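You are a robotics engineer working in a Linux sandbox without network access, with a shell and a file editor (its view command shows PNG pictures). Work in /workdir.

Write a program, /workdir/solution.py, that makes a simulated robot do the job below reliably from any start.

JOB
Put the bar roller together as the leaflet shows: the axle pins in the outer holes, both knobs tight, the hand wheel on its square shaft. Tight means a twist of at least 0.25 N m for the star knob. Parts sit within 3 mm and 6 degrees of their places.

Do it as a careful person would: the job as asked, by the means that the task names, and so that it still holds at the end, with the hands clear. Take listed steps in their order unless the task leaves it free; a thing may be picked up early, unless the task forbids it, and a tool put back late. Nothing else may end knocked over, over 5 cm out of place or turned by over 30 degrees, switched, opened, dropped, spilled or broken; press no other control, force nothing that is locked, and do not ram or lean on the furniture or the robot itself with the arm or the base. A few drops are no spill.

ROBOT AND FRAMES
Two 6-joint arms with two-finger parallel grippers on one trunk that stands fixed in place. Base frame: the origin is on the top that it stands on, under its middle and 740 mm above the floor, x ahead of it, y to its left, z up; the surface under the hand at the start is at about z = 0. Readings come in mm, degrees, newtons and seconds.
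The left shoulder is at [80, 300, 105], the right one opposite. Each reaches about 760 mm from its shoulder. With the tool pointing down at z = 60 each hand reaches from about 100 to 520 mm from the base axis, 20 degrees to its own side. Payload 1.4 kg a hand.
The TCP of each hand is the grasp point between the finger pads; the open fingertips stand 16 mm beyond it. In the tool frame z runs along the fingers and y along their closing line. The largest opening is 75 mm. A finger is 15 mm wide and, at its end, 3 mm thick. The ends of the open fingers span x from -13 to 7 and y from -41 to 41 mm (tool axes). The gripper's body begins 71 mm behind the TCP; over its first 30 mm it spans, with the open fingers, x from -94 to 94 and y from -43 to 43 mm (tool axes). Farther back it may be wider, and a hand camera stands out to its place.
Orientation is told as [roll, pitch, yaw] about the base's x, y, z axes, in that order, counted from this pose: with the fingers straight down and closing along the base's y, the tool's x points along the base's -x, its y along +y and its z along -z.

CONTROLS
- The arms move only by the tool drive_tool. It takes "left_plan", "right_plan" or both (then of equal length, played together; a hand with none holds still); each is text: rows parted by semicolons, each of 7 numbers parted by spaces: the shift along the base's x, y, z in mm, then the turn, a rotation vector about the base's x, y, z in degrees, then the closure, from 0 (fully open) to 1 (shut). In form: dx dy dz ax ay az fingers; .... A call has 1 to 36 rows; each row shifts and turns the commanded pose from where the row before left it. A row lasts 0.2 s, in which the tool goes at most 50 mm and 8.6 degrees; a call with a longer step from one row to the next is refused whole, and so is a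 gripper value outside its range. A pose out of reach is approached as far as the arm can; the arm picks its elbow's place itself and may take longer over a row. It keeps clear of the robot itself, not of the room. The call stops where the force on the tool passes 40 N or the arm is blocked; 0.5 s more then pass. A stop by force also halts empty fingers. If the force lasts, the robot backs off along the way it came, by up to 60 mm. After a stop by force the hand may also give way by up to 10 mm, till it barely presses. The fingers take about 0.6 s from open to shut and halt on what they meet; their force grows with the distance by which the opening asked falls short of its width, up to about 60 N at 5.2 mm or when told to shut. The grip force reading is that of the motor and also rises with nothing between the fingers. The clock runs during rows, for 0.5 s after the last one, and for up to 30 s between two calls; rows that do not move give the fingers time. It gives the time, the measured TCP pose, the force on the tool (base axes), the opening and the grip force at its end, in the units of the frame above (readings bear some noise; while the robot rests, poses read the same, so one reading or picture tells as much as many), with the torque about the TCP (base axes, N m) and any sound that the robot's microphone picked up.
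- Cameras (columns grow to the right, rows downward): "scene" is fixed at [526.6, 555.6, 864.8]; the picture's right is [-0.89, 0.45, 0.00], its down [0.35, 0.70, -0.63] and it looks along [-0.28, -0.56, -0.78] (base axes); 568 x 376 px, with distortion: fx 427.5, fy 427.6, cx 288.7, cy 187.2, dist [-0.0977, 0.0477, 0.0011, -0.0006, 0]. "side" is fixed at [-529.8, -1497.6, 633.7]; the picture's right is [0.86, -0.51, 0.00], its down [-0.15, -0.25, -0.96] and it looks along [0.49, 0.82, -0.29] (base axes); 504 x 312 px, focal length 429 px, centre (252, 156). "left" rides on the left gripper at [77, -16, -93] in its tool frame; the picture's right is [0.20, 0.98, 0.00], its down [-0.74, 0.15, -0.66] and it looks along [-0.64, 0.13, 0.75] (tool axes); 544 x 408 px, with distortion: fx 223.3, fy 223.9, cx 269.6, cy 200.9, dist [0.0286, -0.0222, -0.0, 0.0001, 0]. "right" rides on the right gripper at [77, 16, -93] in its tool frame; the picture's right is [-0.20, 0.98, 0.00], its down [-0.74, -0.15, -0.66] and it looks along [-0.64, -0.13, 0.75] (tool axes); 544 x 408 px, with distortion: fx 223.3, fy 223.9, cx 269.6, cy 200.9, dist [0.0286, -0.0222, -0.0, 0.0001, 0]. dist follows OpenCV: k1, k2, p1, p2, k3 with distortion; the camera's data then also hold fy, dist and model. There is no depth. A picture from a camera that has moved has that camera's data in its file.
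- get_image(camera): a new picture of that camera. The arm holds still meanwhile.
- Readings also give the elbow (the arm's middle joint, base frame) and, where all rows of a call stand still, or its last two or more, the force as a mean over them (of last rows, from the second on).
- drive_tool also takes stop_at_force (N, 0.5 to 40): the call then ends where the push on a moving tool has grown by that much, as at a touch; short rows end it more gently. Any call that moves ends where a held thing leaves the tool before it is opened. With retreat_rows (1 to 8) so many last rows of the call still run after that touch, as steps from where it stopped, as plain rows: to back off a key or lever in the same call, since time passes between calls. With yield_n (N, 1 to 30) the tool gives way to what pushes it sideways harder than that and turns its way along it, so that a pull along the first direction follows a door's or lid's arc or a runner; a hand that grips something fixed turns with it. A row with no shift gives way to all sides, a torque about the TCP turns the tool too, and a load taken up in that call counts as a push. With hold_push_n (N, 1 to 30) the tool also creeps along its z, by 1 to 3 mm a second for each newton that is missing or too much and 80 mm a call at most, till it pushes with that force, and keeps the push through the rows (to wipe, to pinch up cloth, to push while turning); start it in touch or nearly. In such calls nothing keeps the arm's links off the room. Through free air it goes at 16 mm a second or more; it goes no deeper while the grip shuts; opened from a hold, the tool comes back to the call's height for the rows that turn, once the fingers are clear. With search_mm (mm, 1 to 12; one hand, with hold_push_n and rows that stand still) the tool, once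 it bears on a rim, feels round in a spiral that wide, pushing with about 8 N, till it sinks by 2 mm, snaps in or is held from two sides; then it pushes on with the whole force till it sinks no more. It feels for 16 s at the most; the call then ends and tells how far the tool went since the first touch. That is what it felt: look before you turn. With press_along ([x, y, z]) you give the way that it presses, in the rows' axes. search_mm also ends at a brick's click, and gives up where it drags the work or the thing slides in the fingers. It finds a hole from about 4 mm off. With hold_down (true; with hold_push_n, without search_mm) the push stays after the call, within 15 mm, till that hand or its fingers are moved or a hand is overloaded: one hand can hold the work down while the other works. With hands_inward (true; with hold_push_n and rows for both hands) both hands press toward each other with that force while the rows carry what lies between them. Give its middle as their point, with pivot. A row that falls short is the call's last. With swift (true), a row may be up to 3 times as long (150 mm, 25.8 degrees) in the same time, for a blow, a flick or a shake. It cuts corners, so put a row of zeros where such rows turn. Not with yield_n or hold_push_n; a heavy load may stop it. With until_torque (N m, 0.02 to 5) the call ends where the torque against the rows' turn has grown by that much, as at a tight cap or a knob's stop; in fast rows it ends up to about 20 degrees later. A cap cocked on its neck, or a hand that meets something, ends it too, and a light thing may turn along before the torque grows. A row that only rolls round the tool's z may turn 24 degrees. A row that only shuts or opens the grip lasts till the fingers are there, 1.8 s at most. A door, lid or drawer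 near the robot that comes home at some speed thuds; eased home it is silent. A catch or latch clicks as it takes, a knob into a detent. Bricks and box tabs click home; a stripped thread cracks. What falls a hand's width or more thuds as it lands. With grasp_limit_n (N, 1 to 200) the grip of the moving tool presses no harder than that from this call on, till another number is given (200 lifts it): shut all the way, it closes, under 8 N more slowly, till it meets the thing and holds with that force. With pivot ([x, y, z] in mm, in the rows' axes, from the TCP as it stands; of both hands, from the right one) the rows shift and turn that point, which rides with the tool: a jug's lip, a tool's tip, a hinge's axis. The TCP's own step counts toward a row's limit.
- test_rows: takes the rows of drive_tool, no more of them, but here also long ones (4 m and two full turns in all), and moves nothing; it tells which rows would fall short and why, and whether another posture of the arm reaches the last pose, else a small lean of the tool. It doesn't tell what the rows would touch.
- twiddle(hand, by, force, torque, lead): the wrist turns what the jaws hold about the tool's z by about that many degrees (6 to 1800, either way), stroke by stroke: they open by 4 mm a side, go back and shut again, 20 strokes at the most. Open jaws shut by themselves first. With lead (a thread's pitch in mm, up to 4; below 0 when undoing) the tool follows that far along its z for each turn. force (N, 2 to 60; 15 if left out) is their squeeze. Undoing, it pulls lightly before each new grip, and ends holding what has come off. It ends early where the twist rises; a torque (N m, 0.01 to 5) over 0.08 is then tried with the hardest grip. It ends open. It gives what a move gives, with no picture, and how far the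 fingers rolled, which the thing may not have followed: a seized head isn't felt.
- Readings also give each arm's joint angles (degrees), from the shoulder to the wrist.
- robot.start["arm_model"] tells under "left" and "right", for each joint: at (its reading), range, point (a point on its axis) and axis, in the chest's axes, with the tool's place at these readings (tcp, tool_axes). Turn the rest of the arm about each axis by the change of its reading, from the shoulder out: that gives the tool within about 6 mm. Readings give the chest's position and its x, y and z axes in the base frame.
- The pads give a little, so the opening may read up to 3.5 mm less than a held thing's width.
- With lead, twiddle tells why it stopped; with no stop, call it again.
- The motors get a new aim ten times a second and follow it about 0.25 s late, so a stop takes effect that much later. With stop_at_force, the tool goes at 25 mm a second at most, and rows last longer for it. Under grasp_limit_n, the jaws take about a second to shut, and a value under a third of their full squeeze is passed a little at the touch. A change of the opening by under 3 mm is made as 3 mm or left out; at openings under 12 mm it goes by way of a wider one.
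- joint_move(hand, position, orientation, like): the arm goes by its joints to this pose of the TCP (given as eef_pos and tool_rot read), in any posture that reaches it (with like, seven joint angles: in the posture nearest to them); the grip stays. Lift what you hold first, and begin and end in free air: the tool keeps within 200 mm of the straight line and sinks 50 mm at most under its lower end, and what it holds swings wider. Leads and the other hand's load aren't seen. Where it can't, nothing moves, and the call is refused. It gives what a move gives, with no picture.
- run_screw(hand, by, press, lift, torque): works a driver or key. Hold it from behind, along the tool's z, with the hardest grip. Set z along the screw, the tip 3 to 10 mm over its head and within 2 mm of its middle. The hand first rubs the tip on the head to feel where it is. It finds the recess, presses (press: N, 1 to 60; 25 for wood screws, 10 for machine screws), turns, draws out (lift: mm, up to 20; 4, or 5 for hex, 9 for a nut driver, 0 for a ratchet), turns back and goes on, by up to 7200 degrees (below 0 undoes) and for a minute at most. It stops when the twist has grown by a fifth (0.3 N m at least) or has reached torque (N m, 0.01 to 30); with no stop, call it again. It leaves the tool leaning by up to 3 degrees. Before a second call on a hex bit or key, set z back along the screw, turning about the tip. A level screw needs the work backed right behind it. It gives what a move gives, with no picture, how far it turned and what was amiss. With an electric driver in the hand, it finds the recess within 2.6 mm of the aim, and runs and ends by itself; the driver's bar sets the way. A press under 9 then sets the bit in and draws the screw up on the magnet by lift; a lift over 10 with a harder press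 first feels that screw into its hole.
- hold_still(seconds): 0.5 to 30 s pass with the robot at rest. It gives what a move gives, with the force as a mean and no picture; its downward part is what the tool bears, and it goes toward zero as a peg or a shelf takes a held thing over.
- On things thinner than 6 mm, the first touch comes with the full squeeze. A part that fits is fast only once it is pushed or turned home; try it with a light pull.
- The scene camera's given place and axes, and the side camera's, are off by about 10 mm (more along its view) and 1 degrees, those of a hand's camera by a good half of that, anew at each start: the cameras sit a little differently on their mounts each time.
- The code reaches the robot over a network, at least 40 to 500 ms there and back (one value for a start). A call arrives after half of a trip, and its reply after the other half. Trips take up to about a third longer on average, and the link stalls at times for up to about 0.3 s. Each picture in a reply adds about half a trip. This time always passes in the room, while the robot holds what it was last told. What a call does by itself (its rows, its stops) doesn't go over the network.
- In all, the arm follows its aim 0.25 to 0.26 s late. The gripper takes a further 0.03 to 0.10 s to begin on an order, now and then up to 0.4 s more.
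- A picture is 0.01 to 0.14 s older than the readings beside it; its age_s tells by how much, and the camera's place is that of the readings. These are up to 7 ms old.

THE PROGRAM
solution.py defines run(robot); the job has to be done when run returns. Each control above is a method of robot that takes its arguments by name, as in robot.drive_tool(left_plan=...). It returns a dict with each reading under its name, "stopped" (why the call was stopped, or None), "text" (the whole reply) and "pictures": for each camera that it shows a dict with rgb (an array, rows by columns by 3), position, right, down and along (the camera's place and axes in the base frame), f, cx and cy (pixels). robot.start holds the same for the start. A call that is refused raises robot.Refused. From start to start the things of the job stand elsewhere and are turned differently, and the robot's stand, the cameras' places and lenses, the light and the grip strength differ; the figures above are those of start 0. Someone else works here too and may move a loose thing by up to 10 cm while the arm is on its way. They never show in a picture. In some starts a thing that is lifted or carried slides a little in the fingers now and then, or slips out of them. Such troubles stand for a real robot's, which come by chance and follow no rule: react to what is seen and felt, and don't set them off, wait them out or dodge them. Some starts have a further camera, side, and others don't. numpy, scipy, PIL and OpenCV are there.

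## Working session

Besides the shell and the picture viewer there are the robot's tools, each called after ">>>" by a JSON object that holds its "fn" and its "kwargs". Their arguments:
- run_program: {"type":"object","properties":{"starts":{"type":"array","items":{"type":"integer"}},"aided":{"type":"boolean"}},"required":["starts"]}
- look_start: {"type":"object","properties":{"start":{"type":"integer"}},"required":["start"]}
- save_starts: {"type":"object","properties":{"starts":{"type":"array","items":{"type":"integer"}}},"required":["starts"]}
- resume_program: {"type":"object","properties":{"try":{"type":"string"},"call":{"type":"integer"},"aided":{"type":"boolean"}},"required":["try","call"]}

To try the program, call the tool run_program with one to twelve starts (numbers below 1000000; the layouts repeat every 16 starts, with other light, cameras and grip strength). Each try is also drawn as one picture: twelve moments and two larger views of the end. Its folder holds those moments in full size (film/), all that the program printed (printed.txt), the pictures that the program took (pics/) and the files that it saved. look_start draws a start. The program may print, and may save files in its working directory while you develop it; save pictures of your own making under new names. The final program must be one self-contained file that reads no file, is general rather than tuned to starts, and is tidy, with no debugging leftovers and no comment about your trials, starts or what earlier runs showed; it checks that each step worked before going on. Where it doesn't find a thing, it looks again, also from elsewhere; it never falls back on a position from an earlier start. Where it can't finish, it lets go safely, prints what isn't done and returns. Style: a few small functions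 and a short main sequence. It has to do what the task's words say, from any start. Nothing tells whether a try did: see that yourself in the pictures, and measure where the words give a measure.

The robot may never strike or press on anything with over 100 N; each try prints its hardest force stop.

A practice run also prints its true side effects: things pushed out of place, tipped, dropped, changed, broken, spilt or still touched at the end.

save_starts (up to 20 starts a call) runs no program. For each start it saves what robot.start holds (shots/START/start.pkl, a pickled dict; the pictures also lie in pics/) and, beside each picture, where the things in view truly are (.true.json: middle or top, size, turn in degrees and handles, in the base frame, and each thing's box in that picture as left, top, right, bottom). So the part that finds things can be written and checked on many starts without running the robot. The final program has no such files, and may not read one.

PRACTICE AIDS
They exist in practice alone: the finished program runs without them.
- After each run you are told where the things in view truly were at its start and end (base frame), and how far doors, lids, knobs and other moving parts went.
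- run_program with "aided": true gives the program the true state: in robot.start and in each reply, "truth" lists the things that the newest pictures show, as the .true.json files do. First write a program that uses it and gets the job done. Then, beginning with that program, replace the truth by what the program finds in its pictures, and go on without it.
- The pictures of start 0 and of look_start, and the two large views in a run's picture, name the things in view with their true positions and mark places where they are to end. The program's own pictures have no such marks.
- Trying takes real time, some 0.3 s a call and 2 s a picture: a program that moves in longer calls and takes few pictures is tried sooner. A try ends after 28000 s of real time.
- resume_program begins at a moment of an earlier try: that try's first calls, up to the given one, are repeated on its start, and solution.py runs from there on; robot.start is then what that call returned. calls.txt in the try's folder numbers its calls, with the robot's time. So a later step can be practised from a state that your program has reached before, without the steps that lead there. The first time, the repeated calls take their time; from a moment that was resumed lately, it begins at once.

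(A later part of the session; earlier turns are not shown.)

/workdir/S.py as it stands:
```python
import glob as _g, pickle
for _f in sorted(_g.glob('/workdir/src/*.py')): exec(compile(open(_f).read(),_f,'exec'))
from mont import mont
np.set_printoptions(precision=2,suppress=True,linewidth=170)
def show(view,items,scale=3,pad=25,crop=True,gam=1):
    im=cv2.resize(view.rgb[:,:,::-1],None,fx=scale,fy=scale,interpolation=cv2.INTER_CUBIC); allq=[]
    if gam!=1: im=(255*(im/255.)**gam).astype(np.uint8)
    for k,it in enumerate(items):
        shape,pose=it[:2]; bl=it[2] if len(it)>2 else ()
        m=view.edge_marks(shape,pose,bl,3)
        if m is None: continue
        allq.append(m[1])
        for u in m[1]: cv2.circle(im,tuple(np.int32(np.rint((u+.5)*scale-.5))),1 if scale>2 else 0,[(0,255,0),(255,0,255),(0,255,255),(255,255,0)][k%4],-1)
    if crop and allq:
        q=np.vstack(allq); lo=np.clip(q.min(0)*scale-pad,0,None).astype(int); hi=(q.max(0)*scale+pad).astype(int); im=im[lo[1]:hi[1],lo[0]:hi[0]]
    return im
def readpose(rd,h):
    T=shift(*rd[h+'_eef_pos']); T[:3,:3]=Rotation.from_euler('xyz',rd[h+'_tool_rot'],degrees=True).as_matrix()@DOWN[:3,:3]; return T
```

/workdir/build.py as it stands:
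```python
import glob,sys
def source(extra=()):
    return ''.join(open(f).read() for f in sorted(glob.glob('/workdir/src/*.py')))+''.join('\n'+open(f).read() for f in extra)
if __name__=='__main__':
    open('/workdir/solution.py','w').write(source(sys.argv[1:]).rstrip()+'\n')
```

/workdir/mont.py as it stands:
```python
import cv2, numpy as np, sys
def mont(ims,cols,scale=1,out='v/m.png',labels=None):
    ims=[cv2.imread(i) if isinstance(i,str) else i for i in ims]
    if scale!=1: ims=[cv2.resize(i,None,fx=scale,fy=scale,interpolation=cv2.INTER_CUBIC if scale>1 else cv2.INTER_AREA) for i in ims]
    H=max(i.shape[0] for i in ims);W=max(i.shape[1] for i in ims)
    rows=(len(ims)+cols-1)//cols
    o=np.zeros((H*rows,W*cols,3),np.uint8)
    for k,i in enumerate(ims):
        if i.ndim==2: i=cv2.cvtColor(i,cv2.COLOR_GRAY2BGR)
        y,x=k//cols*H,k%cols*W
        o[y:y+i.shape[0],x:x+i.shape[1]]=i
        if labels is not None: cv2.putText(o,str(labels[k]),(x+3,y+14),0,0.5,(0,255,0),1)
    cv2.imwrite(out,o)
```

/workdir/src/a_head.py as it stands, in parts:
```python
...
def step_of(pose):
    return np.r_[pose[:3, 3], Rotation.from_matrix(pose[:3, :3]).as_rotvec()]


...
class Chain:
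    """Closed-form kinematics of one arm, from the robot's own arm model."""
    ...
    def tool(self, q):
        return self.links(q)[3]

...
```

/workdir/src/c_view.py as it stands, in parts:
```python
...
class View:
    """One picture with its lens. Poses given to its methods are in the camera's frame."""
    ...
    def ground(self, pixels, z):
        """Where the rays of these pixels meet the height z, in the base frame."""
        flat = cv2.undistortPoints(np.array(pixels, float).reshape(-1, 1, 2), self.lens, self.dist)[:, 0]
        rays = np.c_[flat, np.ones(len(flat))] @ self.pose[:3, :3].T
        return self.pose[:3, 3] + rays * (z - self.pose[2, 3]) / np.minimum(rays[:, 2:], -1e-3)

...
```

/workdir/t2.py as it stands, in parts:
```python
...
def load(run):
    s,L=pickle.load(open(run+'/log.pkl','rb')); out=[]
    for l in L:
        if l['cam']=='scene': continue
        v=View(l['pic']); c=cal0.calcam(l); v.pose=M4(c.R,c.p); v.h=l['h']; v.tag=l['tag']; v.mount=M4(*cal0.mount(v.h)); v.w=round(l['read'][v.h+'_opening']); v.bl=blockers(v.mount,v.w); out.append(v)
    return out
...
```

```bash
cd /workdir; cat > x_survey.py <<'E'
import pickle
SURVEY = rad([(-7, -1, 82, 79, 88, 39), (-11, -11, 82, 79, 84, 80), (1, -19, 99, 81, 85, 77), (19, -11, 82, 79, 84, 80),
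              (25, -11, 86, 80, 90, 0), (53, -13, 92, 81, 93, -37), (59, -19, 99, 81, 95, -77), (38, 0, 80, 77, 93, -82), (-5, -12, 88, 80, 90, -75)])
PARK = rad((0, -30, 110, 80, 90, 0))
def run(robot):
    log=[]
    for h in ('left','right'):
        C=Chain(robot.start,h); aim=rad(robot.start['arm_model'][h]['at'])[[0,1,3,4,5,6]]
        for k,q in enumerate([*SURVEY,PARK]):
            n=1
            while True:
                P=C.tool(np.linspace(aim,q,n+1)); rows=np.array([[*(b[:3,3]-a[:3,3]),*np.degrees(step_of(b@inv(a))[3:]),0] for a,b in zip(P,P[1:])])
                if norm(rows[:,:3],axis=1).max()<45 and norm(rows[:,3:6],axis=1).max()<8.2: break
                n+=1
            rows=np.r_[rows,np.zeros((1,7))]
            r=robot.drive_tool(**{h+'_plan':';'.join(' '.join(f'{v:.3f}' for v in row) for row in rows)}); aim=q
            t=[l for l in r['text'].split('\n') if ':' not in l or 'reach' in l or 'stop' in l]
            if t or r['stopped']: print(h,k,t,r['stopped'])
            if k<len(SURVEY):
                p=robot.get_image(camera=h); log.append(dict(h=h,aim=q,read={a:b for a,b in r.items() if a not in('pictures','text')},pic=p['pictures'][h],truth=p.get('truth')))
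    pickle.dump((robot.start,log),open('log.pkl','wb'))
E
python build.py x_survey.py
```

```text
(no output)
```

>>> {"fn": "run_program", "kwargs": {"starts": [0,1,2,3,4,5,6,7], "aided": true}}

```text
start 0: the program ran to its end; ended at 44 s after 38 calls; force stops 0; side effects: none; picture: runs/007_start0/film.png
truly, at the start (base frame, mm): axle pin middle [202.0, 240.0, 39.0], turned -108.0 degrees; idle roller middle [332.0, 253.0, 15.0], turned -156.0 degrees; axle pin middle [188.0, 198.0, 39.0], turned -108.0 degrees; idle roller middle [451.0, -20.0, 15.0], turned -103.0 degrees; drive roller middle [203.0, -19.0, 51.0], turned 80.0 degrees; cover plate middle [304.0, -359.0, 15.0], turned -91.0 degrees; hand wheel middle [577.0, -326.0, 14.0], turned -169.0 degrees; star knob middle [435.0, -130.0, 11.0], turned 54.0 degrees; star knob middle [217.0, -253.0, 11.0], turned -2.0 degrees; axle block middle [182.0, 179.0, 11.0], turned -108.0 degrees; leaflet middle [601.0, 49.0, 133.0], turned -91.0 degrees
truly, at the end (base frame, mm): axle pin middle [202.0, 240.0, 39.0], turned -108.0 degrees; idle roller middle [332.0, 253.0, 15.0], turned -156.0 degrees; axle pin middle [188.0, 198.0, 39.0], turned -108.0 degrees; idle roller middle [451.0, -20.0, 15.0], turned -103.0 degrees; drive roller middle [203.0, -19.0, 51.0], turned 80.0 degrees; cover plate middle [304.0, -359.0, 15.0], turned -91.0 degrees; hand wheel middle [577.0, -326.0, 14.0], turned -169.0 degrees; star knob middle [435.0, -130.0, 11.0], turned 54.0 degrees; star knob middle [217.0, -253.0, 11.0], turned -2.0 degrees; axle block middle [182.0, 179.0, 11.0], turned -108.0 degrees

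start 1: the program ran to its end; ended at 42 s after 38 calls; force stops 0; side effects: none; picture: runs/007_start1/film.png
truly, at the start (base frame, mm): axle pin middle [170.0, 146.0, 39.0], turned -100.0 degrees; idle roller middle [325.0, 253.0, 15.0], turned -115.0 degrees; axle pin middle [163.0, 102.0, 39.0], turned -100.0 degrees; idle roller middle [366.0, -131.0, 15.0], turned 94.0 degrees; drive roller middle [338.0, -52.0, 51.0], turned 15.0 degrees; cover plate middle [93.0, -488.0, 15.0], turned 177.0 degrees; hand wheel middle [349.0, -491.0, 14.0], turned -152.0 degrees; star knob middle [44.0, -167.0, 11.0], turned -71.0 degrees; star knob middle [142.0, -246.0, 11.0], turned 77.0 degrees; leaflet middle [511.0, -67.0, 133.0], turned -90.0 degrees; axle block middle [159.0, 82.0, 11.0], turned -100.0 degrees
truly, at the end (base frame, mm): axle pin middle [170.0, 146.0, 39.0], turned -100.0 degrees; idle roller middle [325.0, 253.0, 15.0], turned -115.0 degrees; axle pin middle [163.0, 102.0, 39.0], turned -100.0 degrees; idle roller middle [366.0, -131.0, 15.0], turned 94.0 degrees; drive roller middle [338.0, -52.0, 51.0], turned 15.0 degrees; cover plate middle [93.0, -488.0, 15.0], turned 177.0 degrees; hand wheel middle [349.0, -491.0, 14.0], turned -152.0 degrees; star knob middle [44.0, -167.0, 11.0], turned -71.0 degrees; star knob middle [142.0, -246.0, 11.0], turned 77.0 degrees; axle block middle [159.0, 82.0, 11.0], turned -100.0 degrees; leaflet middle [511.0, -67.0, 133.0], turned -90.0 degrees

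start 2: the program ran to its end; ended at 46 s after 38 calls; force stops 0; side effects: none; picture: runs/007_start2/film.png
truly, at the start (base frame, mm): axle pin middle [272.0, 255.0, 39.0], turned -90.0 degrees; idle roller middle [358.0, 77.0, 15.0], turned -120.0 degrees; axle pin middle [272.0, 210.0, 39.0], turned -90.0 degrees; idle roller middle [417.0, 189.0, 15.0], turned -22.0 degrees; drive roller middle [173.0, 173.0, 51.0], turned 105.0 degrees; cover plate middle [161.0, 1.0, 15.0], turned 82.0 degrees; hand wheel middle [565.0, -229.0, 14.0], turned 20.0 degrees; star knob middle [425.0, -213.0, 11.0], turned -72.0 degrees; star knob middle [430.0, -302.0, 11.0], turned 163.0 degrees; axle block middle [272.0, 190.0, 11.0], turned -90.0 degrees; leaflet middle [563.0, 91.0, 133.0], turned -91.0 degrees
truly, at the end (base frame, mm): axle pin middle [272.0, 255.0, 39.0], turned -90.0 degrees; idle roller middle [358.0, 77.0, 15.0], turned -120.0 degrees; axle pin middle [272.0, 210.0, 39.0], turned -90.0 degrees; idle roller middle [417.0, 189.0, 15.0], turned -22.0 degrees; drive roller middle [173.0, 173.0, 51.0], turned 105.0 degrees; cover plate middle [161.0, 1.0, 15.0], turned 82.0 degrees; hand wheel middle [565.0, -229.0, 14.0], turned 20.0 degrees; star knob middle [425.0, -213.0, 11.0], turned -72.0 degrees; star knob middle [430.0, -302.0, 11.0], turned 163.0 degrees; axle block middle [272.0, 190.0, 11.0], turned -90.0 degrees; leaflet middle [563.0, 91.0, 133.0], turned -91.0 degrees

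start 3: the program ran to its end; ended at 49 s after 38 calls; force stops 0; side effects: none; picture: runs/007_start3/film.png
truly, at the start (base frame, mm): axle pin middle [339.0, 171.0, 39.0], turned -108.0 degrees; idle roller middle [450.0, 74.0, 15.0], turned 152.0 degrees; axle pin middle [326.0, 128.0, 39.0], turned -108.0 degrees; idle roller middle [224.0, -119.0, 15.0], turned 173.0 degrees; drive roller middle [205.0, -28.0, 51.0], turned -173.0 degrees; cover plate middle [422.0, -366.0, 15.0], turned -92.0 degrees; hand wheel middle [590.0, -400.0, 14.0], turned -33.0 degrees; star knob middle [431.0, -8.0, 11.0], turned -29.0 degrees; star knob middle [191.0, -230.0, 11.0], turned -142.0 degrees; axle block middle [319.0, 109.0, 11.0], turned -108.0 degrees; leaflet middle [601.0, 4.0, 133.0], turned -88.0 degrees
truly, at the end (base frame, mm): axle pin middle [339.0, 171.0, 39.0], turned -108.0 degrees; idle roller middle [450.0, 74.0, 15.0], turned 152.0 degrees; axle pin middle [326.0, 128.0, 39.0], turned -108.0 degrees; idle roller middle [224.0, -119.0, 15.0], turned 173.0 degrees; drive roller middle [205.0, -28.0, 51.0], turned -173.0 degrees; cover plate middle [422.0, -366.0, 15.0], turned -92.0 degrees; hand wheel middle [590.0, -400.0, 14.0], turned -33.0 degrees; star knob middle [431.0, -8.0, 11.0], turned -29.0 degrees; star knob middle [191.0, -230.0, 11.0], turned -142.0 degrees; axle block middle [319.0, 109.0, 11.0], turned -108.0 degrees

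start 4: the program ran to its end; ended at 47 s after 38 calls; force stops 0; side effects: none; picture: runs/007_start4/film.png
truly, at the start (base frame, mm): axle pin middle [191.0, 157.0, 39.0], turned -96.0 degrees; idle roller middle [411.0, 219.0, 15.0], turned 44.0 degrees; axle pin middle [186.0, 112.0, 39.0], turned -96.0 degrees; idle roller middle [200.0, -41.0, 15.0], turned 176.0 degrees; drive roller middle [356.0, 4.0, 51.0], turned -15.0 degrees; cover plate middle [266.0, -465.0, 15.0], turned 94.0 degrees; hand wheel middle [506.0, -495.0, 14.0], turned -146.0 degrees; star knob middle [374.0, -210.0, 11.0], turned -90.0 degrees; star knob middle [139.0, -174.0, 11.0], turned -78.0 degrees; leaflet middle [527.0, -94.0, 133.0], turned -87.0 degrees; axle block middle [184.0, 92.0, 11.0], turned -96.0 degrees
truly, at the end (base frame, mm): axle pin middle [191.0, 157.0, 39.0], turned -96.0 degrees; idle roller middle [411.0, 219.0, 15.0], turned 44.0 degrees; axle pin middle [186.0, 112.0, 39.0], turned -96.0 degrees; idle roller middle [200.0, -41.0, 15.0], turned 176.0 degrees; drive roller middle [356.0, 4.0, 51.0], turned -15.0 degrees; cover plate middle [266.0, -465.0, 15.0], turned 94.0 degrees; hand wheel middle [506.0, -495.0, 14.0], turned -146.0 degrees; star knob middle [374.0, -210.0, 11.0], turned -90.0 degrees; star knob middle [139.0, -174.0, 11.0], turned -78.0 degrees; axle block middle [184.0, 92.0, 11.0], turned -96.0 degrees; leaflet middle [527.0, -94.0, 133.0], turned -87.0 degrees

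start 5: the program ran to its end; ended at 54 s after 38 calls; force stops 0; side effects: none; picture: runs/007_start5/film.png
truly, at the start (base frame, mm): axle pin middle [344.0, 382.0, 39.0], turned -123.0 degrees; idle roller middle [163.0, 79.0, 15.0], turned 91.0 degrees; axle pin middle [319.0, 344.0, 39.0], turned -123.0 degrees; idle roller middle [98.0, 119.0, 15.0], turned -164.0 degrees; drive roller middle [263.0, -54.0, 51.0], turned -27.0 degrees; cover plate middle [297.0, -256.0, 15.0], turned 131.0 degrees; hand wheel middle [500.0, -197.0, 14.0], turned -148.0 degrees; star knob middle [101.0, -169.0, 11.0], turned -96.0 degrees; star knob middle [233.0, 115.0, 11.0], turned 106.0 degrees; axle block middle [308.0, 328.0, 11.0], turned -123.0 degrees; leaflet middle [588.0, 231.0, 133.0], turned -93.0 degrees
truly, at the end (base frame, mm): axle pin middle [344.0, 382.0, 39.0], turned -123.0 degrees; idle roller middle [163.0, 79.0, 15.0], turned 91.0 degrees; axle pin middle [319.0, 344.0, 39.0], turned -123.0 degrees; idle roller middle [98.0, 119.0, 15.0], turned -164.0 degrees; drive roller middle [263.0, -54.0, 51.0], turned -27.0 degrees; cover plate middle [297.0, -256.0, 15.0], turned 131.0 degrees; hand wheel middle [500.0, -197.0, 14.0], turned -148.0 degrees; star knob middle [101.0, -169.0, 11.0], turned -96.0 degrees; star knob middle [233.0, 115.0, 11.0], turned 106.0 degrees; axle block middle [308.0, 328.0, 11.0], turned -123.0 degrees; leaflet middle [588.0, 231.0, 133.0], turned -93.0 degrees

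start 6: the program ran to its end; ended at 59 s after 38 calls; force stops 0; side effects: none; picture: runs/007_start6/film.png
truly, at the start (base frame, mm): axle pin middle [219.0, 244.0, 39.0], turned -92.0 degrees; idle roller middle [334.0, 254.0, 15.0], turned 140.0 degrees; axle pin middle [217.0, 199.0, 39.0], turned -92.0 degrees; idle roller middle [243.0, 26.0, 15.0], turned 177.0 degrees; drive roller middle [104.0, 23.0, 51.0], turned 124.0 degrees; cover plate middle [267.0, -340.0, 15.0], turned -61.0 degrees; hand wheel middle [582.0, -230.0, 14.0], turned 11.0 degrees; star knob middle [124.0, -133.0, 11.0], turned 177.0 degrees; star knob middle [252.0, -64.0, 11.0], turned -140.0 degrees; axle block middle [217.0, 179.0, 11.0], turned -92.0 degrees; leaflet middle [607.0, 113.0, 133.0], turned -89.0 degrees
truly, at the end (base frame, mm): axle pin middle [219.0, 244.0, 39.0], turned -92.0 degrees; idle roller middle [334.0, 254.0, 15.0], turned 140.0 degrees; axle pin middle [217.0, 199.0, 39.0], turned -92.0 degrees; idle roller middle [243.0, 26.0, 15.0], turned 177.0 degrees; drive roller middle [104.0, 23.0, 51.0], turned 124.0 degrees; cover plate middle [267.0, -340.0, 15.0], turned -61.0 degrees; hand wheel middle [582.0, -230.0, 14.0], turned 11.0 degrees; star knob middle [124.0, -133.0, 11.0], turned 177.0 degrees; star knob middle [252.0, -64.0, 11.0], turned -140.0 degrees; axle block middle [217.0, 179.0, 11.0], turned -92.0 degrees; leaflet middle [607.0, 113.0, 133.0], turned -89.0 degrees

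start 7: the program ran to its end; ended at 53 s after 38 calls; force stops 0; side effects: none; picture: runs/007_start7/film.png
truly, at the start (base frame, mm): axle pin middle [369.0, 337.0, 39.0], turned -97.0 degrees; idle roller middle [256.0, 195.0, 15.0], turned 176.0 degrees; axle pin middle [363.0, 293.0, 39.0], turned -97.0 degrees; idle roller middle [207.0, 104.0, 15.0], turned -82.0 degrees; drive roller middle [147.0, -18.0, 51.0], turned -123.0 degrees; cover plate middle [276.0, -391.0, 15.0], turned 173.0 degrees; hand wheel middle [549.0, -243.0, 14.0], turned 144.0 degrees; star knob middle [214.0, -263.0, 11.0], turned -43.0 degrees; star knob middle [94.0, -95.0, 11.0], turned -112.0 degrees; axle block middle [361.0, 273.0, 11.0], turned -97.0 degrees; leaflet middle [544.0, 95.0, 133.0], turned -94.0 degrees
truly, at the end (base frame, mm): axle pin middle [369.0, 337.0, 39.0], turned -97.0 degrees; idle roller middle [256.0, 195.0, 15.0], turned 176.0 degrees; axle pin middle [363.0, 293.0, 39.0], turned -97.0 degrees; idle roller middle [207.0, 104.0, 15.0], turned -82.0 degrees; drive roller middle [147.0, -18.0, 51.0], turned -123.0 degrees; cover plate middle [276.0, -391.0, 15.0], turned 173.0 degrees; hand wheel middle [549.0, -243.0, 14.0], turned 144.0 degrees; star knob middle [214.0, -263.0, 11.0], turned -43.0 degrees; star knob middle [94.0, -95.0, 11.0], turned -112.0 degrees; axle block middle [361.0, 273.0, 11.0], turned -97.0 degrees; leaflet middle [544.0, 95.0, 133.0], turned -94.0 degrees
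```

>>> {"fn": "run_program", "kwargs": {"starts": [8,9,10,11,12,13,14,15], "aided": true}}

```text
start 8: the program ran to its end; ended at 54 s after 38 calls; force stops 0; side effects: none; picture: runs/008_start8/film.png
truly, at the start (base frame, mm): axle pin middle [317.0, 167.0, 39.0], turned -108.0 degrees; idle roller middle [452.0, 195.0, 15.0], turned 129.0 degrees; axle pin middle [304.0, 124.0, 39.0], turned -108.0 degrees; idle roller middle [73.0, -119.0, 15.0], turned 87.0 degrees; drive roller middle [382.0, 21.0, 22.0], turned 74.0 degrees; cover plate middle [219.0, -442.0, 15.0], turned -6.0 degrees; hand wheel middle [498.0, -422.0, 14.0], turned -44.0 degrees; star knob middle [144.0, -330.0, 11.0], turned 1.0 degrees; star knob middle [231.0, -220.0, 11.0], turned -12.0 degrees; axle block middle [298.0, 105.0, 11.0], turned -108.0 degrees; leaflet middle [556.0, -69.0, 133.0], turned -88.0 degrees
truly, at the end (base frame, mm): axle pin middle [317.0, 167.0, 39.0], turned -108.0 degrees; idle roller middle [452.0, 195.0, 15.0], turned 129.0 degrees; axle pin middle [304.0, 124.0, 39.0], turned -108.0 degrees; idle roller middle [73.0, -119.0, 15.0], turned 87.0 degrees; drive roller middle [382.0, 21.0, 22.0], turned 74.0 degrees; cover plate middle [219.0, -442.0, 15.0], turned -6.0 degrees; hand wheel middle [498.0, -422.0, 14.0], turned -44.0 degrees; star knob middle [144.0, -330.0, 11.0], turned 1.0 degrees; star knob middle [231.0, -220.0, 11.0], turned -12.0 degrees; axle block middle [298.0, 105.0, 11.0], turned -108.0 degrees; leaflet middle [556.0, -69.0, 133.0], turned -88.0 degrees

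start 9: the program ran to its end; ended at 43 s after 38 calls; force stops 0; side effects: none; picture: runs/008_start9/film.png
truly, at the start (base frame, mm): axle pin middle [109.0, 98.0, 39.0], turned -57.0 degrees; idle roller middle [334.0, 68.0, 15.0], turned 155.0 degrees; axle pin middle [134.0, 60.0, 39.0], turned -57.0 degrees; idle roller middle [446.0, -222.0, 15.0], turned 124.0 degrees; drive roller middle [365.0, -23.0, 51.0], turned -70.0 degrees; cover plate middle [371.0, -423.0, 15.0], turned 91.0 degrees; hand wheel middle [582.0, -401.0, 14.0], turned -12.0 degrees; star knob middle [160.0, -345.0, 11.0], turned -163.0 degrees; star knob middle [145.0, -479.0, 11.0], turned -108.0 degrees; axle block middle [145.0, 44.0, 11.0], turned -57.0 degrees; leaflet middle [606.0, -60.0, 133.0], turned -90.0 degrees
truly, at the end (base frame, mm): axle pin middle [109.0, 98.0, 39.0], turned -57.0 degrees; idle roller middle [334.0, 68.0, 15.0], turned 155.0 degrees; axle pin middle [134.0, 60.0, 39.0], turned -57.0 degrees; idle roller middle [446.0, -222.0, 15.0], turned 124.0 degrees; drive roller middle [365.0, -23.0, 51.0], turned -70.0 degrees; cover plate middle [371.0, -423.0, 15.0], turned 91.0 degrees; hand wheel middle [582.0, -401.0, 14.0], turned -12.0 degrees; star knob middle [160.0, -345.0, 11.0], turned -163.0 degrees; star knob middle [145.0, -479.0, 11.0], turned -108.0 degrees; axle block middle [145.0, 44.0, 11.0], turned -57.0 degrees

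start 10: the program ran to its end; ended at 45 s after 38 calls; force stops 0; side effects: none; picture: runs/008_start10/film.png
truly, at the start (base frame, mm): axle pin middle [219.0, 241.0, 39.0], turned -82.0 degrees; idle roller middle [230.0, -77.0, 15.0], turned 9.0 degrees; axle pin middle [225.0, 197.0, 39.0], turned -82.0 degrees; idle roller middle [464.0, 23.0, 15.0], turned 21.0 degrees; drive roller middle [368.0, 140.0, 51.0], turned 36.0 degrees; cover plate middle [230.0, -305.0, 15.0], turned -3.0 degrees; hand wheel middle [474.0, -328.0, 14.0], turned -104.0 degrees; star knob middle [116.0, -17.0, 11.0], turned 73.0 degrees; star knob middle [455.0, -190.0, 11.0], turned -168.0 degrees; axle block middle [228.0, 177.0, 11.0], turned -82.0 degrees; leaflet middle [607.0, 27.0, 133.0], turned -90.0 degrees
truly, at the end (base frame, mm): axle pin middle [219.0, 241.0, 39.0], turned -82.0 degrees; idle roller middle [230.0, -77.0, 15.0], turned 9.0 degrees; axle pin middle [225.0, 197.0, 39.0], turned -82.0 degrees; idle roller middle [464.0, 23.0, 15.0], turned 21.0 degrees; drive roller middle [368.0, 140.0, 51.0], turned 36.0 degrees; cover plate middle [230.0, -305.0, 15.0], turned -3.0 degrees; hand wheel middle [474.0, -328.0, 14.0], turned -104.0 degrees; star knob middle [116.0, -17.0, 11.0], turned 73.0 degrees; star knob middle [455.0, -190.0, 11.0], turned -168.0 degrees; axle block middle [228.0, 177.0, 11.0], turned -82.0 degrees

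start 11: the program ran to its end; ended at 42 s after 38 calls; force stops 0; side effects: none; picture: runs/008_start11/film.png
truly, at the start (base frame, mm): axle pin middle [246.0, 244.0, 39.0], turned -114.0 degrees; idle roller middle [457.0, -22.0, 15.0], turned -144.0 degrees; axle pin middle [228.0, 203.0, 39.0], turned -114.0 degrees; idle roller middle [343.0, 126.0, 15.0], turned 176.0 degrees; drive roller middle [182.0, -16.0, 51.0], turned -36.0 degrees; cover plate middle [261.0, -393.0, 15.0], turned -122.0 degrees; hand wheel middle [469.0, -312.0, 14.0], turned 178.0 degrees; star knob middle [467.0, -105.0, 11.0], turned -79.0 degrees; star knob middle [424.0, -198.0, 11.0], turned -151.0 degrees; axle block middle [220.0, 185.0, 11.0], turned -114.0 degrees; leaflet middle [606.0, 40.0, 133.0], turned -90.0 degrees
truly, at the end (base frame, mm): axle pin middle [246.0, 244.0, 39.0], turned -114.0 degrees; idle roller middle [457.0, -22.0, 15.0], turned -144.0 degrees; axle pin middle [228.0, 203.0, 39.0], turned -114.0 degrees; idle roller middle [343.0, 126.0, 15.0], turned 176.0 degrees; drive roller middle [182.0, -16.0, 51.0], turned -36.0 degrees; cover plate middle [261.0, -393.0, 15.0], turned -122.0 degrees; hand wheel middle [469.0, -312.0, 14.0], turned 178.0 degrees; star knob middle [467.0, -105.0, 11.0], turned -79.0 degrees; star knob middle [424.0, -198.0, 11.0], turned -151.0 degrees; axle block middle [220.0, 185.0, 11.0], turned -114.0 degrees

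start 12: the program ran to its end; ended at 43 s after 38 calls; force stops 0; side effects: none; picture: runs/008_start12/film.png
truly, at the start (base frame, mm): axle pin middle [276.0, 272.0, 39.0], turned -90.0 degrees; idle roller middle [176.0, 175.0, 15.0], turned 118.0 degrees; axle pin middle [276.0, 227.0, 39.0], turned -90.0 degrees; idle roller middle [215.0, 21.0, 15.0], turned -75.0 degrees; drive roller middle [222.0, -72.0, 51.0], turned 151.0 degrees; cover plate middle [338.0, -325.0, 15.0], turned 88.0 degrees; hand wheel middle [564.0, -305.0, 14.0], turned 162.0 degrees; star knob middle [179.0, -247.0, 11.0], turned -5.0 degrees; star knob middle [438.0, -313.0, 11.0], turned -43.0 degrees; axle block middle [277.0, 207.0, 11.0], turned -90.0 degrees; leaflet middle [579.0, 52.0, 133.0], turned -98.0 degrees
truly, at the end (base frame, mm): axle pin middle [276.0, 272.0, 39.0], turned -90.0 degrees; idle roller middle [176.0, 175.0, 15.0], turned 118.0 degrees; axle pin middle [276.0, 227.0, 39.0], turned -90.0 degrees; idle roller middle [215.0, 21.0, 15.0], turned -75.0 degrees; drive roller middle [222.0, -72.0, 51.0], turned 151.0 degrees; cover plate middle [338.0, -325.0, 15.0], turned 88.0 degrees; hand wheel middle [564.0, -305.0, 14.0], turned 162.0 degrees; star knob middle [179.0, -247.0, 11.0], turned -5.0 degrees; star knob middle [438.0, -313.0, 11.0], turned -43.0 degrees; axle block middle [277.0, 207.0, 11.0], turned -90.0 degrees; leaflet middle [579.0, 52.0, 133.0], turned -98.0 degrees

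start 13: the program ran to its end; ended at 50 s after 38 calls; force stops 0; side effects: none; picture: runs/008_start13/film.png
truly, at the start (base frame, mm): axle pin middle [219.0, 144.0, 39.0], turned -127.0 degrees; idle roller middle [332.0, 127.0, 15.0], turned 2.0 degrees; axle pin middle [192.0, 109.0, 39.0], turned -127.0 degrees; idle roller middle [132.0, -181.0, 15.0], turned 174.0 degrees; drive roller middle [396.0, 7.0, 51.0], turned -3.0 degrees; cover plate middle [329.0, -459.0, 15.0], turned 75.0 degrees; hand wheel middle [515.0, -411.0, 14.0], turned -165.0 degrees; star knob middle [459.0, -197.0, 11.0], turned 48.0 degrees; star knob middle [214.0, -349.0, 11.0], turned 123.0 degrees; axle block middle [179.0, 93.0, 11.0], turned -127.0 degrees; leaflet middle [604.0, -31.0, 133.0], turned -92.0 degrees
truly, at the end (base frame, mm): axle pin middle [219.0, 144.0, 39.0], turned -127.0 degrees; idle roller middle [332.0, 127.0, 15.0], turned 2.0 degrees; axle pin middle [192.0, 109.0, 39.0], turned -127.0 degrees; idle roller middle [132.0, -181.0, 15.0], turned 174.0 degrees; drive roller middle [396.0, 7.0, 51.0], turned -3.0 degrees; cover plate middle [329.0, -459.0, 15.0], turned 75.0 degrees; hand wheel middle [515.0, -411.0, 14.0], turned -165.0 degrees; star knob middle [459.0, -197.0, 11.0], turned 48.0 degrees; star knob middle [214.0, -349.0, 11.0], turned 123.0 degrees; axle block middle [179.0, 93.0, 11.0], turned -127.0 degrees

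start 14: the program ran to its end; ended at 46 s after 38 calls; force stops 0; side effects: none; picture: runs/008_start14/film.png
truly, at the start (base frame, mm): axle pin middle [285.0, 266.0, 39.0], turned -80.0 degrees; idle roller middle [402.0, 92.0, 15.0], turned -2.0 degrees; axle pin middle [292.0, 222.0, 39.0], turned -80.0 degrees; idle roller middle [109.0, 92.0, 15.0], turned -174.0 degrees; drive roller middle [157.0, -137.0, 51.0], turned 141.0 degrees; cover plate middle [311.0, -363.0, 15.0], turned 111.0 degrees; hand wheel middle [556.0, -301.0, 14.0], turned -70.0 degrees; star knob middle [148.0, -211.0, 11.0], turned -175.0 degrees; star knob middle [459.0, -153.0, 11.0], turned 13.0 degrees; axle block middle [296.0, 202.0, 11.0], turned -80.0 degrees; leaflet middle [600.0, 40.0, 133.0], turned -88.0 degrees
truly, at the end (base frame, mm): axle pin middle [285.0, 266.0, 39.0], turned -80.0 degrees; idle roller middle [402.0, 92.0, 15.0], turned -2.0 degrees; axle pin middle [292.0, 222.0, 39.0], turned -80.0 degrees; idle roller middle [109.0, 92.0, 15.0], turned -174.0 degrees; drive roller middle [157.0, -137.0, 51.0], turned 141.0 degrees; cover plate middle [311.0, -363.0, 15.0], turned 111.0 degrees; hand wheel middle [556.0, -301.0, 14.0], turned -70.0 degrees; star knob middle [148.0, -211.0, 11.0], turned -175.0 degrees; star knob middle [459.0, -153.0, 11.0], turned 13.0 degrees; axle block middle [296.0, 202.0, 11.0], turned -80.0 degrees

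start 15: the program ran to its end; ended at 46 s after 38 calls; force stops 0; side effects: none; picture: runs/008_start15/film.png
truly, at the start (base frame, mm): axle pin middle [215.0, 136.0, 39.0], turned -124.0 degrees; idle roller middle [454.0, 205.0, 15.0], turned 126.0 degrees; axle pin middle [190.0, 98.0, 39.0], turned -124.0 degrees; idle roller middle [345.0, 15.0, 15.0], turned -144.0 degrees; drive roller middle [168.0, -177.0, 51.0], turned 124.0 degrees; cover plate middle [217.0, -495.0, 15.0], turned 175.0 degrees; hand wheel middle [616.0, -442.0, 14.0], turned -1.0 degrees; star knob middle [224.0, -346.0, 11.0], turned 18.0 degrees; star knob middle [471.0, -292.0, 11.0], turned -32.0 degrees; axle block middle [179.0, 82.0, 11.0], turned -124.0 degrees; leaflet middle [611.0, -39.0, 133.0], turned -89.0 degrees
truly, at the end (base frame, mm): axle pin middle [215.0, 136.0, 39.0], turned -124.0 degrees; idle roller middle [454.0, 205.0, 15.0], turned 126.0 degrees; axle pin middle [190.0, 98.0, 39.0], turned -124.0 degrees; idle roller middle [345.0, 15.0, 15.0], turned -144.0 degrees; drive roller middle [168.0, -177.0, 51.0], turned 124.0 degrees; cover plate middle [217.0, -495.0, 15.0], turned 175.0 degrees; hand wheel middle [616.0, -442.0, 14.0], turned -1.0 degrees; star knob middle [224.0, -346.0, 11.0], turned 18.0 degrees; star knob middle [471.0, -292.0, 11.0], turned -32.0 degrees; axle block middle [179.0, 82.0, 11.0], turned -124.0 degrees
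```

```bash
cd /workdir; python - <<'E'
from S import *
import glob
s,L=pickle.load(open('runs/007_start3/log.pkl','rb'))
mont([l['pic']['rgb'][:,:,::-1] for l in L],6,scale=0.6)
E
```

```text
(no output)
```

View /workdir/v/m.png

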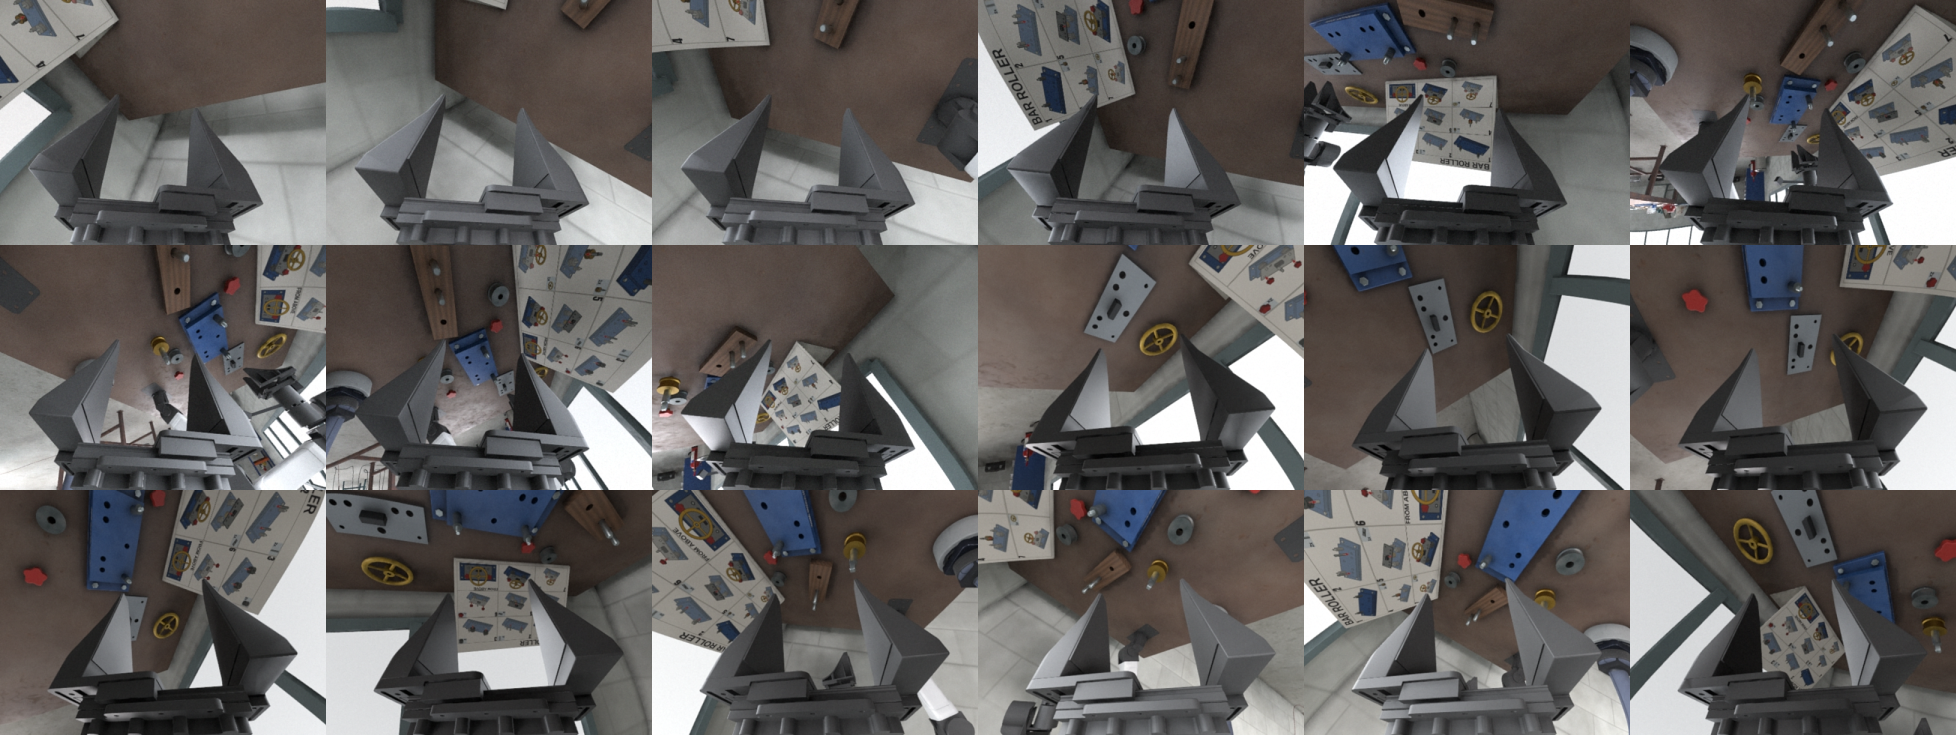

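```bash
cd /workdir; cat >> S.py <<'E'
def survey(n): return pickle.load(open(f'/workdir/runs/00{7 if n<8 else 8}_start{n}/log.pkl','rb'))
def truths(n):
    import json
    T={}
    for f in _g.glob(f'/workdir/shots/{n%16}/pics/*.true.json'):
        for t in json.load(open(f))['things']: T[(t['name'],tuple(t['centre']))]=t
    return [t for k,t in sorted(T.items())]
E
python - <<'E'
from S import *
mont([survey(n)[1][16]['pic']['rgb'][:330,:,::-1] for n in range(16)],4,scale=0.85,labels=range(16))
E
```

```text
(no output)
```

View /workdir/v/m.png

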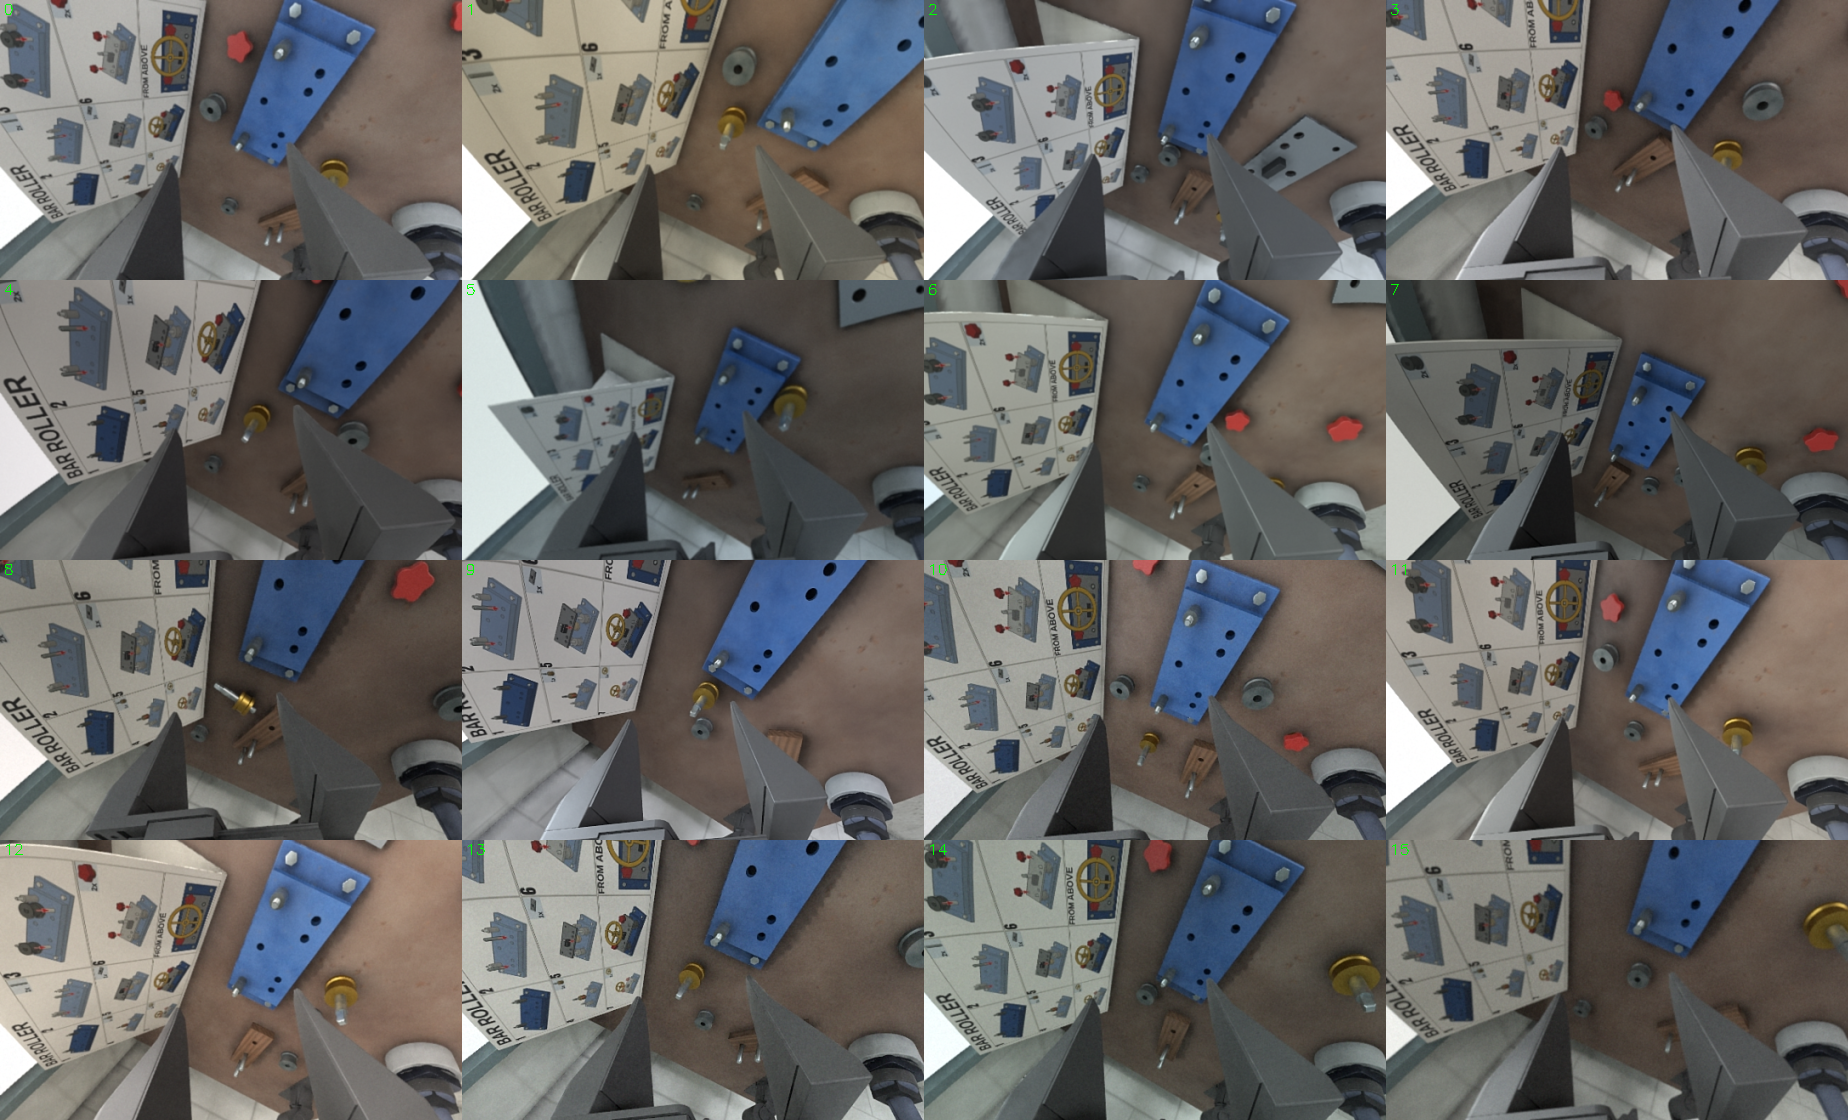

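```bash
cd /workdir; python - <<'E'
from S import *
for n in range(16):
    s,L=survey(n); out=[]
    for l in L:
        v=View(l['pic']); px=np.stack(np.meshgrid(np.arange(4,544,6),np.arange(4,130,6)),-1).reshape(-1,2); g=v.ground(px,0)
        ok=(g[:,0]>80)&(g[:,0]<420)&(g[:,1]<400)&(g[:,1]>-500)
        c=np.log(cv2.blur(v.rgb.astype(np.float32),(5,5))[px[ok,1],px[ok,0]]+1)
        if ok.sum()<100: out.append([np.nan]*3); continue
        a,b=c[:,0]-c[:,1],c[:,2]-c[:,1]; t=(a-b>0.1)&(a-b<0.6)
        out.append([np.median(a[t]),np.median(b[t]),np.exp(np.median(c[t,1]))])
    o=np.array(out); print(n,np.nanmean(o[:9],0),np.nanstd(o[:9],0).round(3),np.nanmean(o[9:],0),np.nanstd(o[9:],0).round(3))
E
```

```text
0 [ 0.16 -0.09 79.4 ] [0.01 0.01 8.79] [ 0.13 -0.09 90.32] [ 0.01  0.01 13.04]
1 [  0.15  -0.2  105.78] [ 0.01  0.01 11.04] [ 0.18 -0.2  83.1 ] [ 0.01  0.01 10.77]
2 [ 0.14 -0.11 73.72] [ 0.01  0.01 10.26] [ 0.11 -0.08 78.88] [ 0.01  0.   12.67]
3 [ 0.15 -0.08 68.2 ] [0.01 0.01 7.45] [ 0.16 -0.1  67.04] [ 0.01  0.01 12.99]
4 [ 0.16 -0.13 69.1 ] [0.01 0.01 9.8 ] [ 0.15 -0.1  66.35] [0.01 0.01 9.44]
5 [ 0.11 -0.09 66.57] [0.01 0.01 8.14] [ 0.07 -0.07 68.29] [0.01 0.01 9.75]
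6 [ 0.21 -0.15 77.97] [0.01 0.01 9.76] [ 0.1  -0.12 96.33] [ 0.    0.01 14.51]
7 [ 0.11 -0.09 88.77] [0.01 0.01 7.64] [ 0.11 -0.1  88.56] [0.01 0.01 9.04]
8 [ 0.17 -0.09 79.82] [ 0.01  0.01 11.89] [ 0.15 -0.12 58.08] [0.01 0.01 9.65]
9 [ 0.12 -0.08 81.52] [ 0.01  0.01 11.36] [ 0.14 -0.09 81.14] [ 0.01  0.   12.43]
10 [ 0.15 -0.1  95.01] [ 0.01  0.01 11.07] [ 0.13 -0.1  96.29] [ 0.    0.01 10.85]
11 [ 0.18 -0.14 98.72] [ 0.01  0.01 11.54] [  0.15  -0.12 100.08] [ 0.01  0.01 12.7 ]
12 [ 0.2  -0.13 88.17] [0.01 0.01 7.92] [  0.19  -0.14 102.98] [ 0.01  0.   15.27]
13 [ 0.18 -0.16 85.6 ] [ 0.01  0.01 11.61] [ 0.12 -0.11 72.8 ] [ 0.01  0.01 11.42]
14 [ 0.15 -0.13 64.33] [0.01 0.01 8.18] [ 0.08 -0.11 67.5 ] [ 0.01  0.01 10.12]
15 [ 0.14 -0.1  74.79] [0.01 0.01 7.86] [ 0.14 -0.12 65.95] [0.01 0.   8.92]
```

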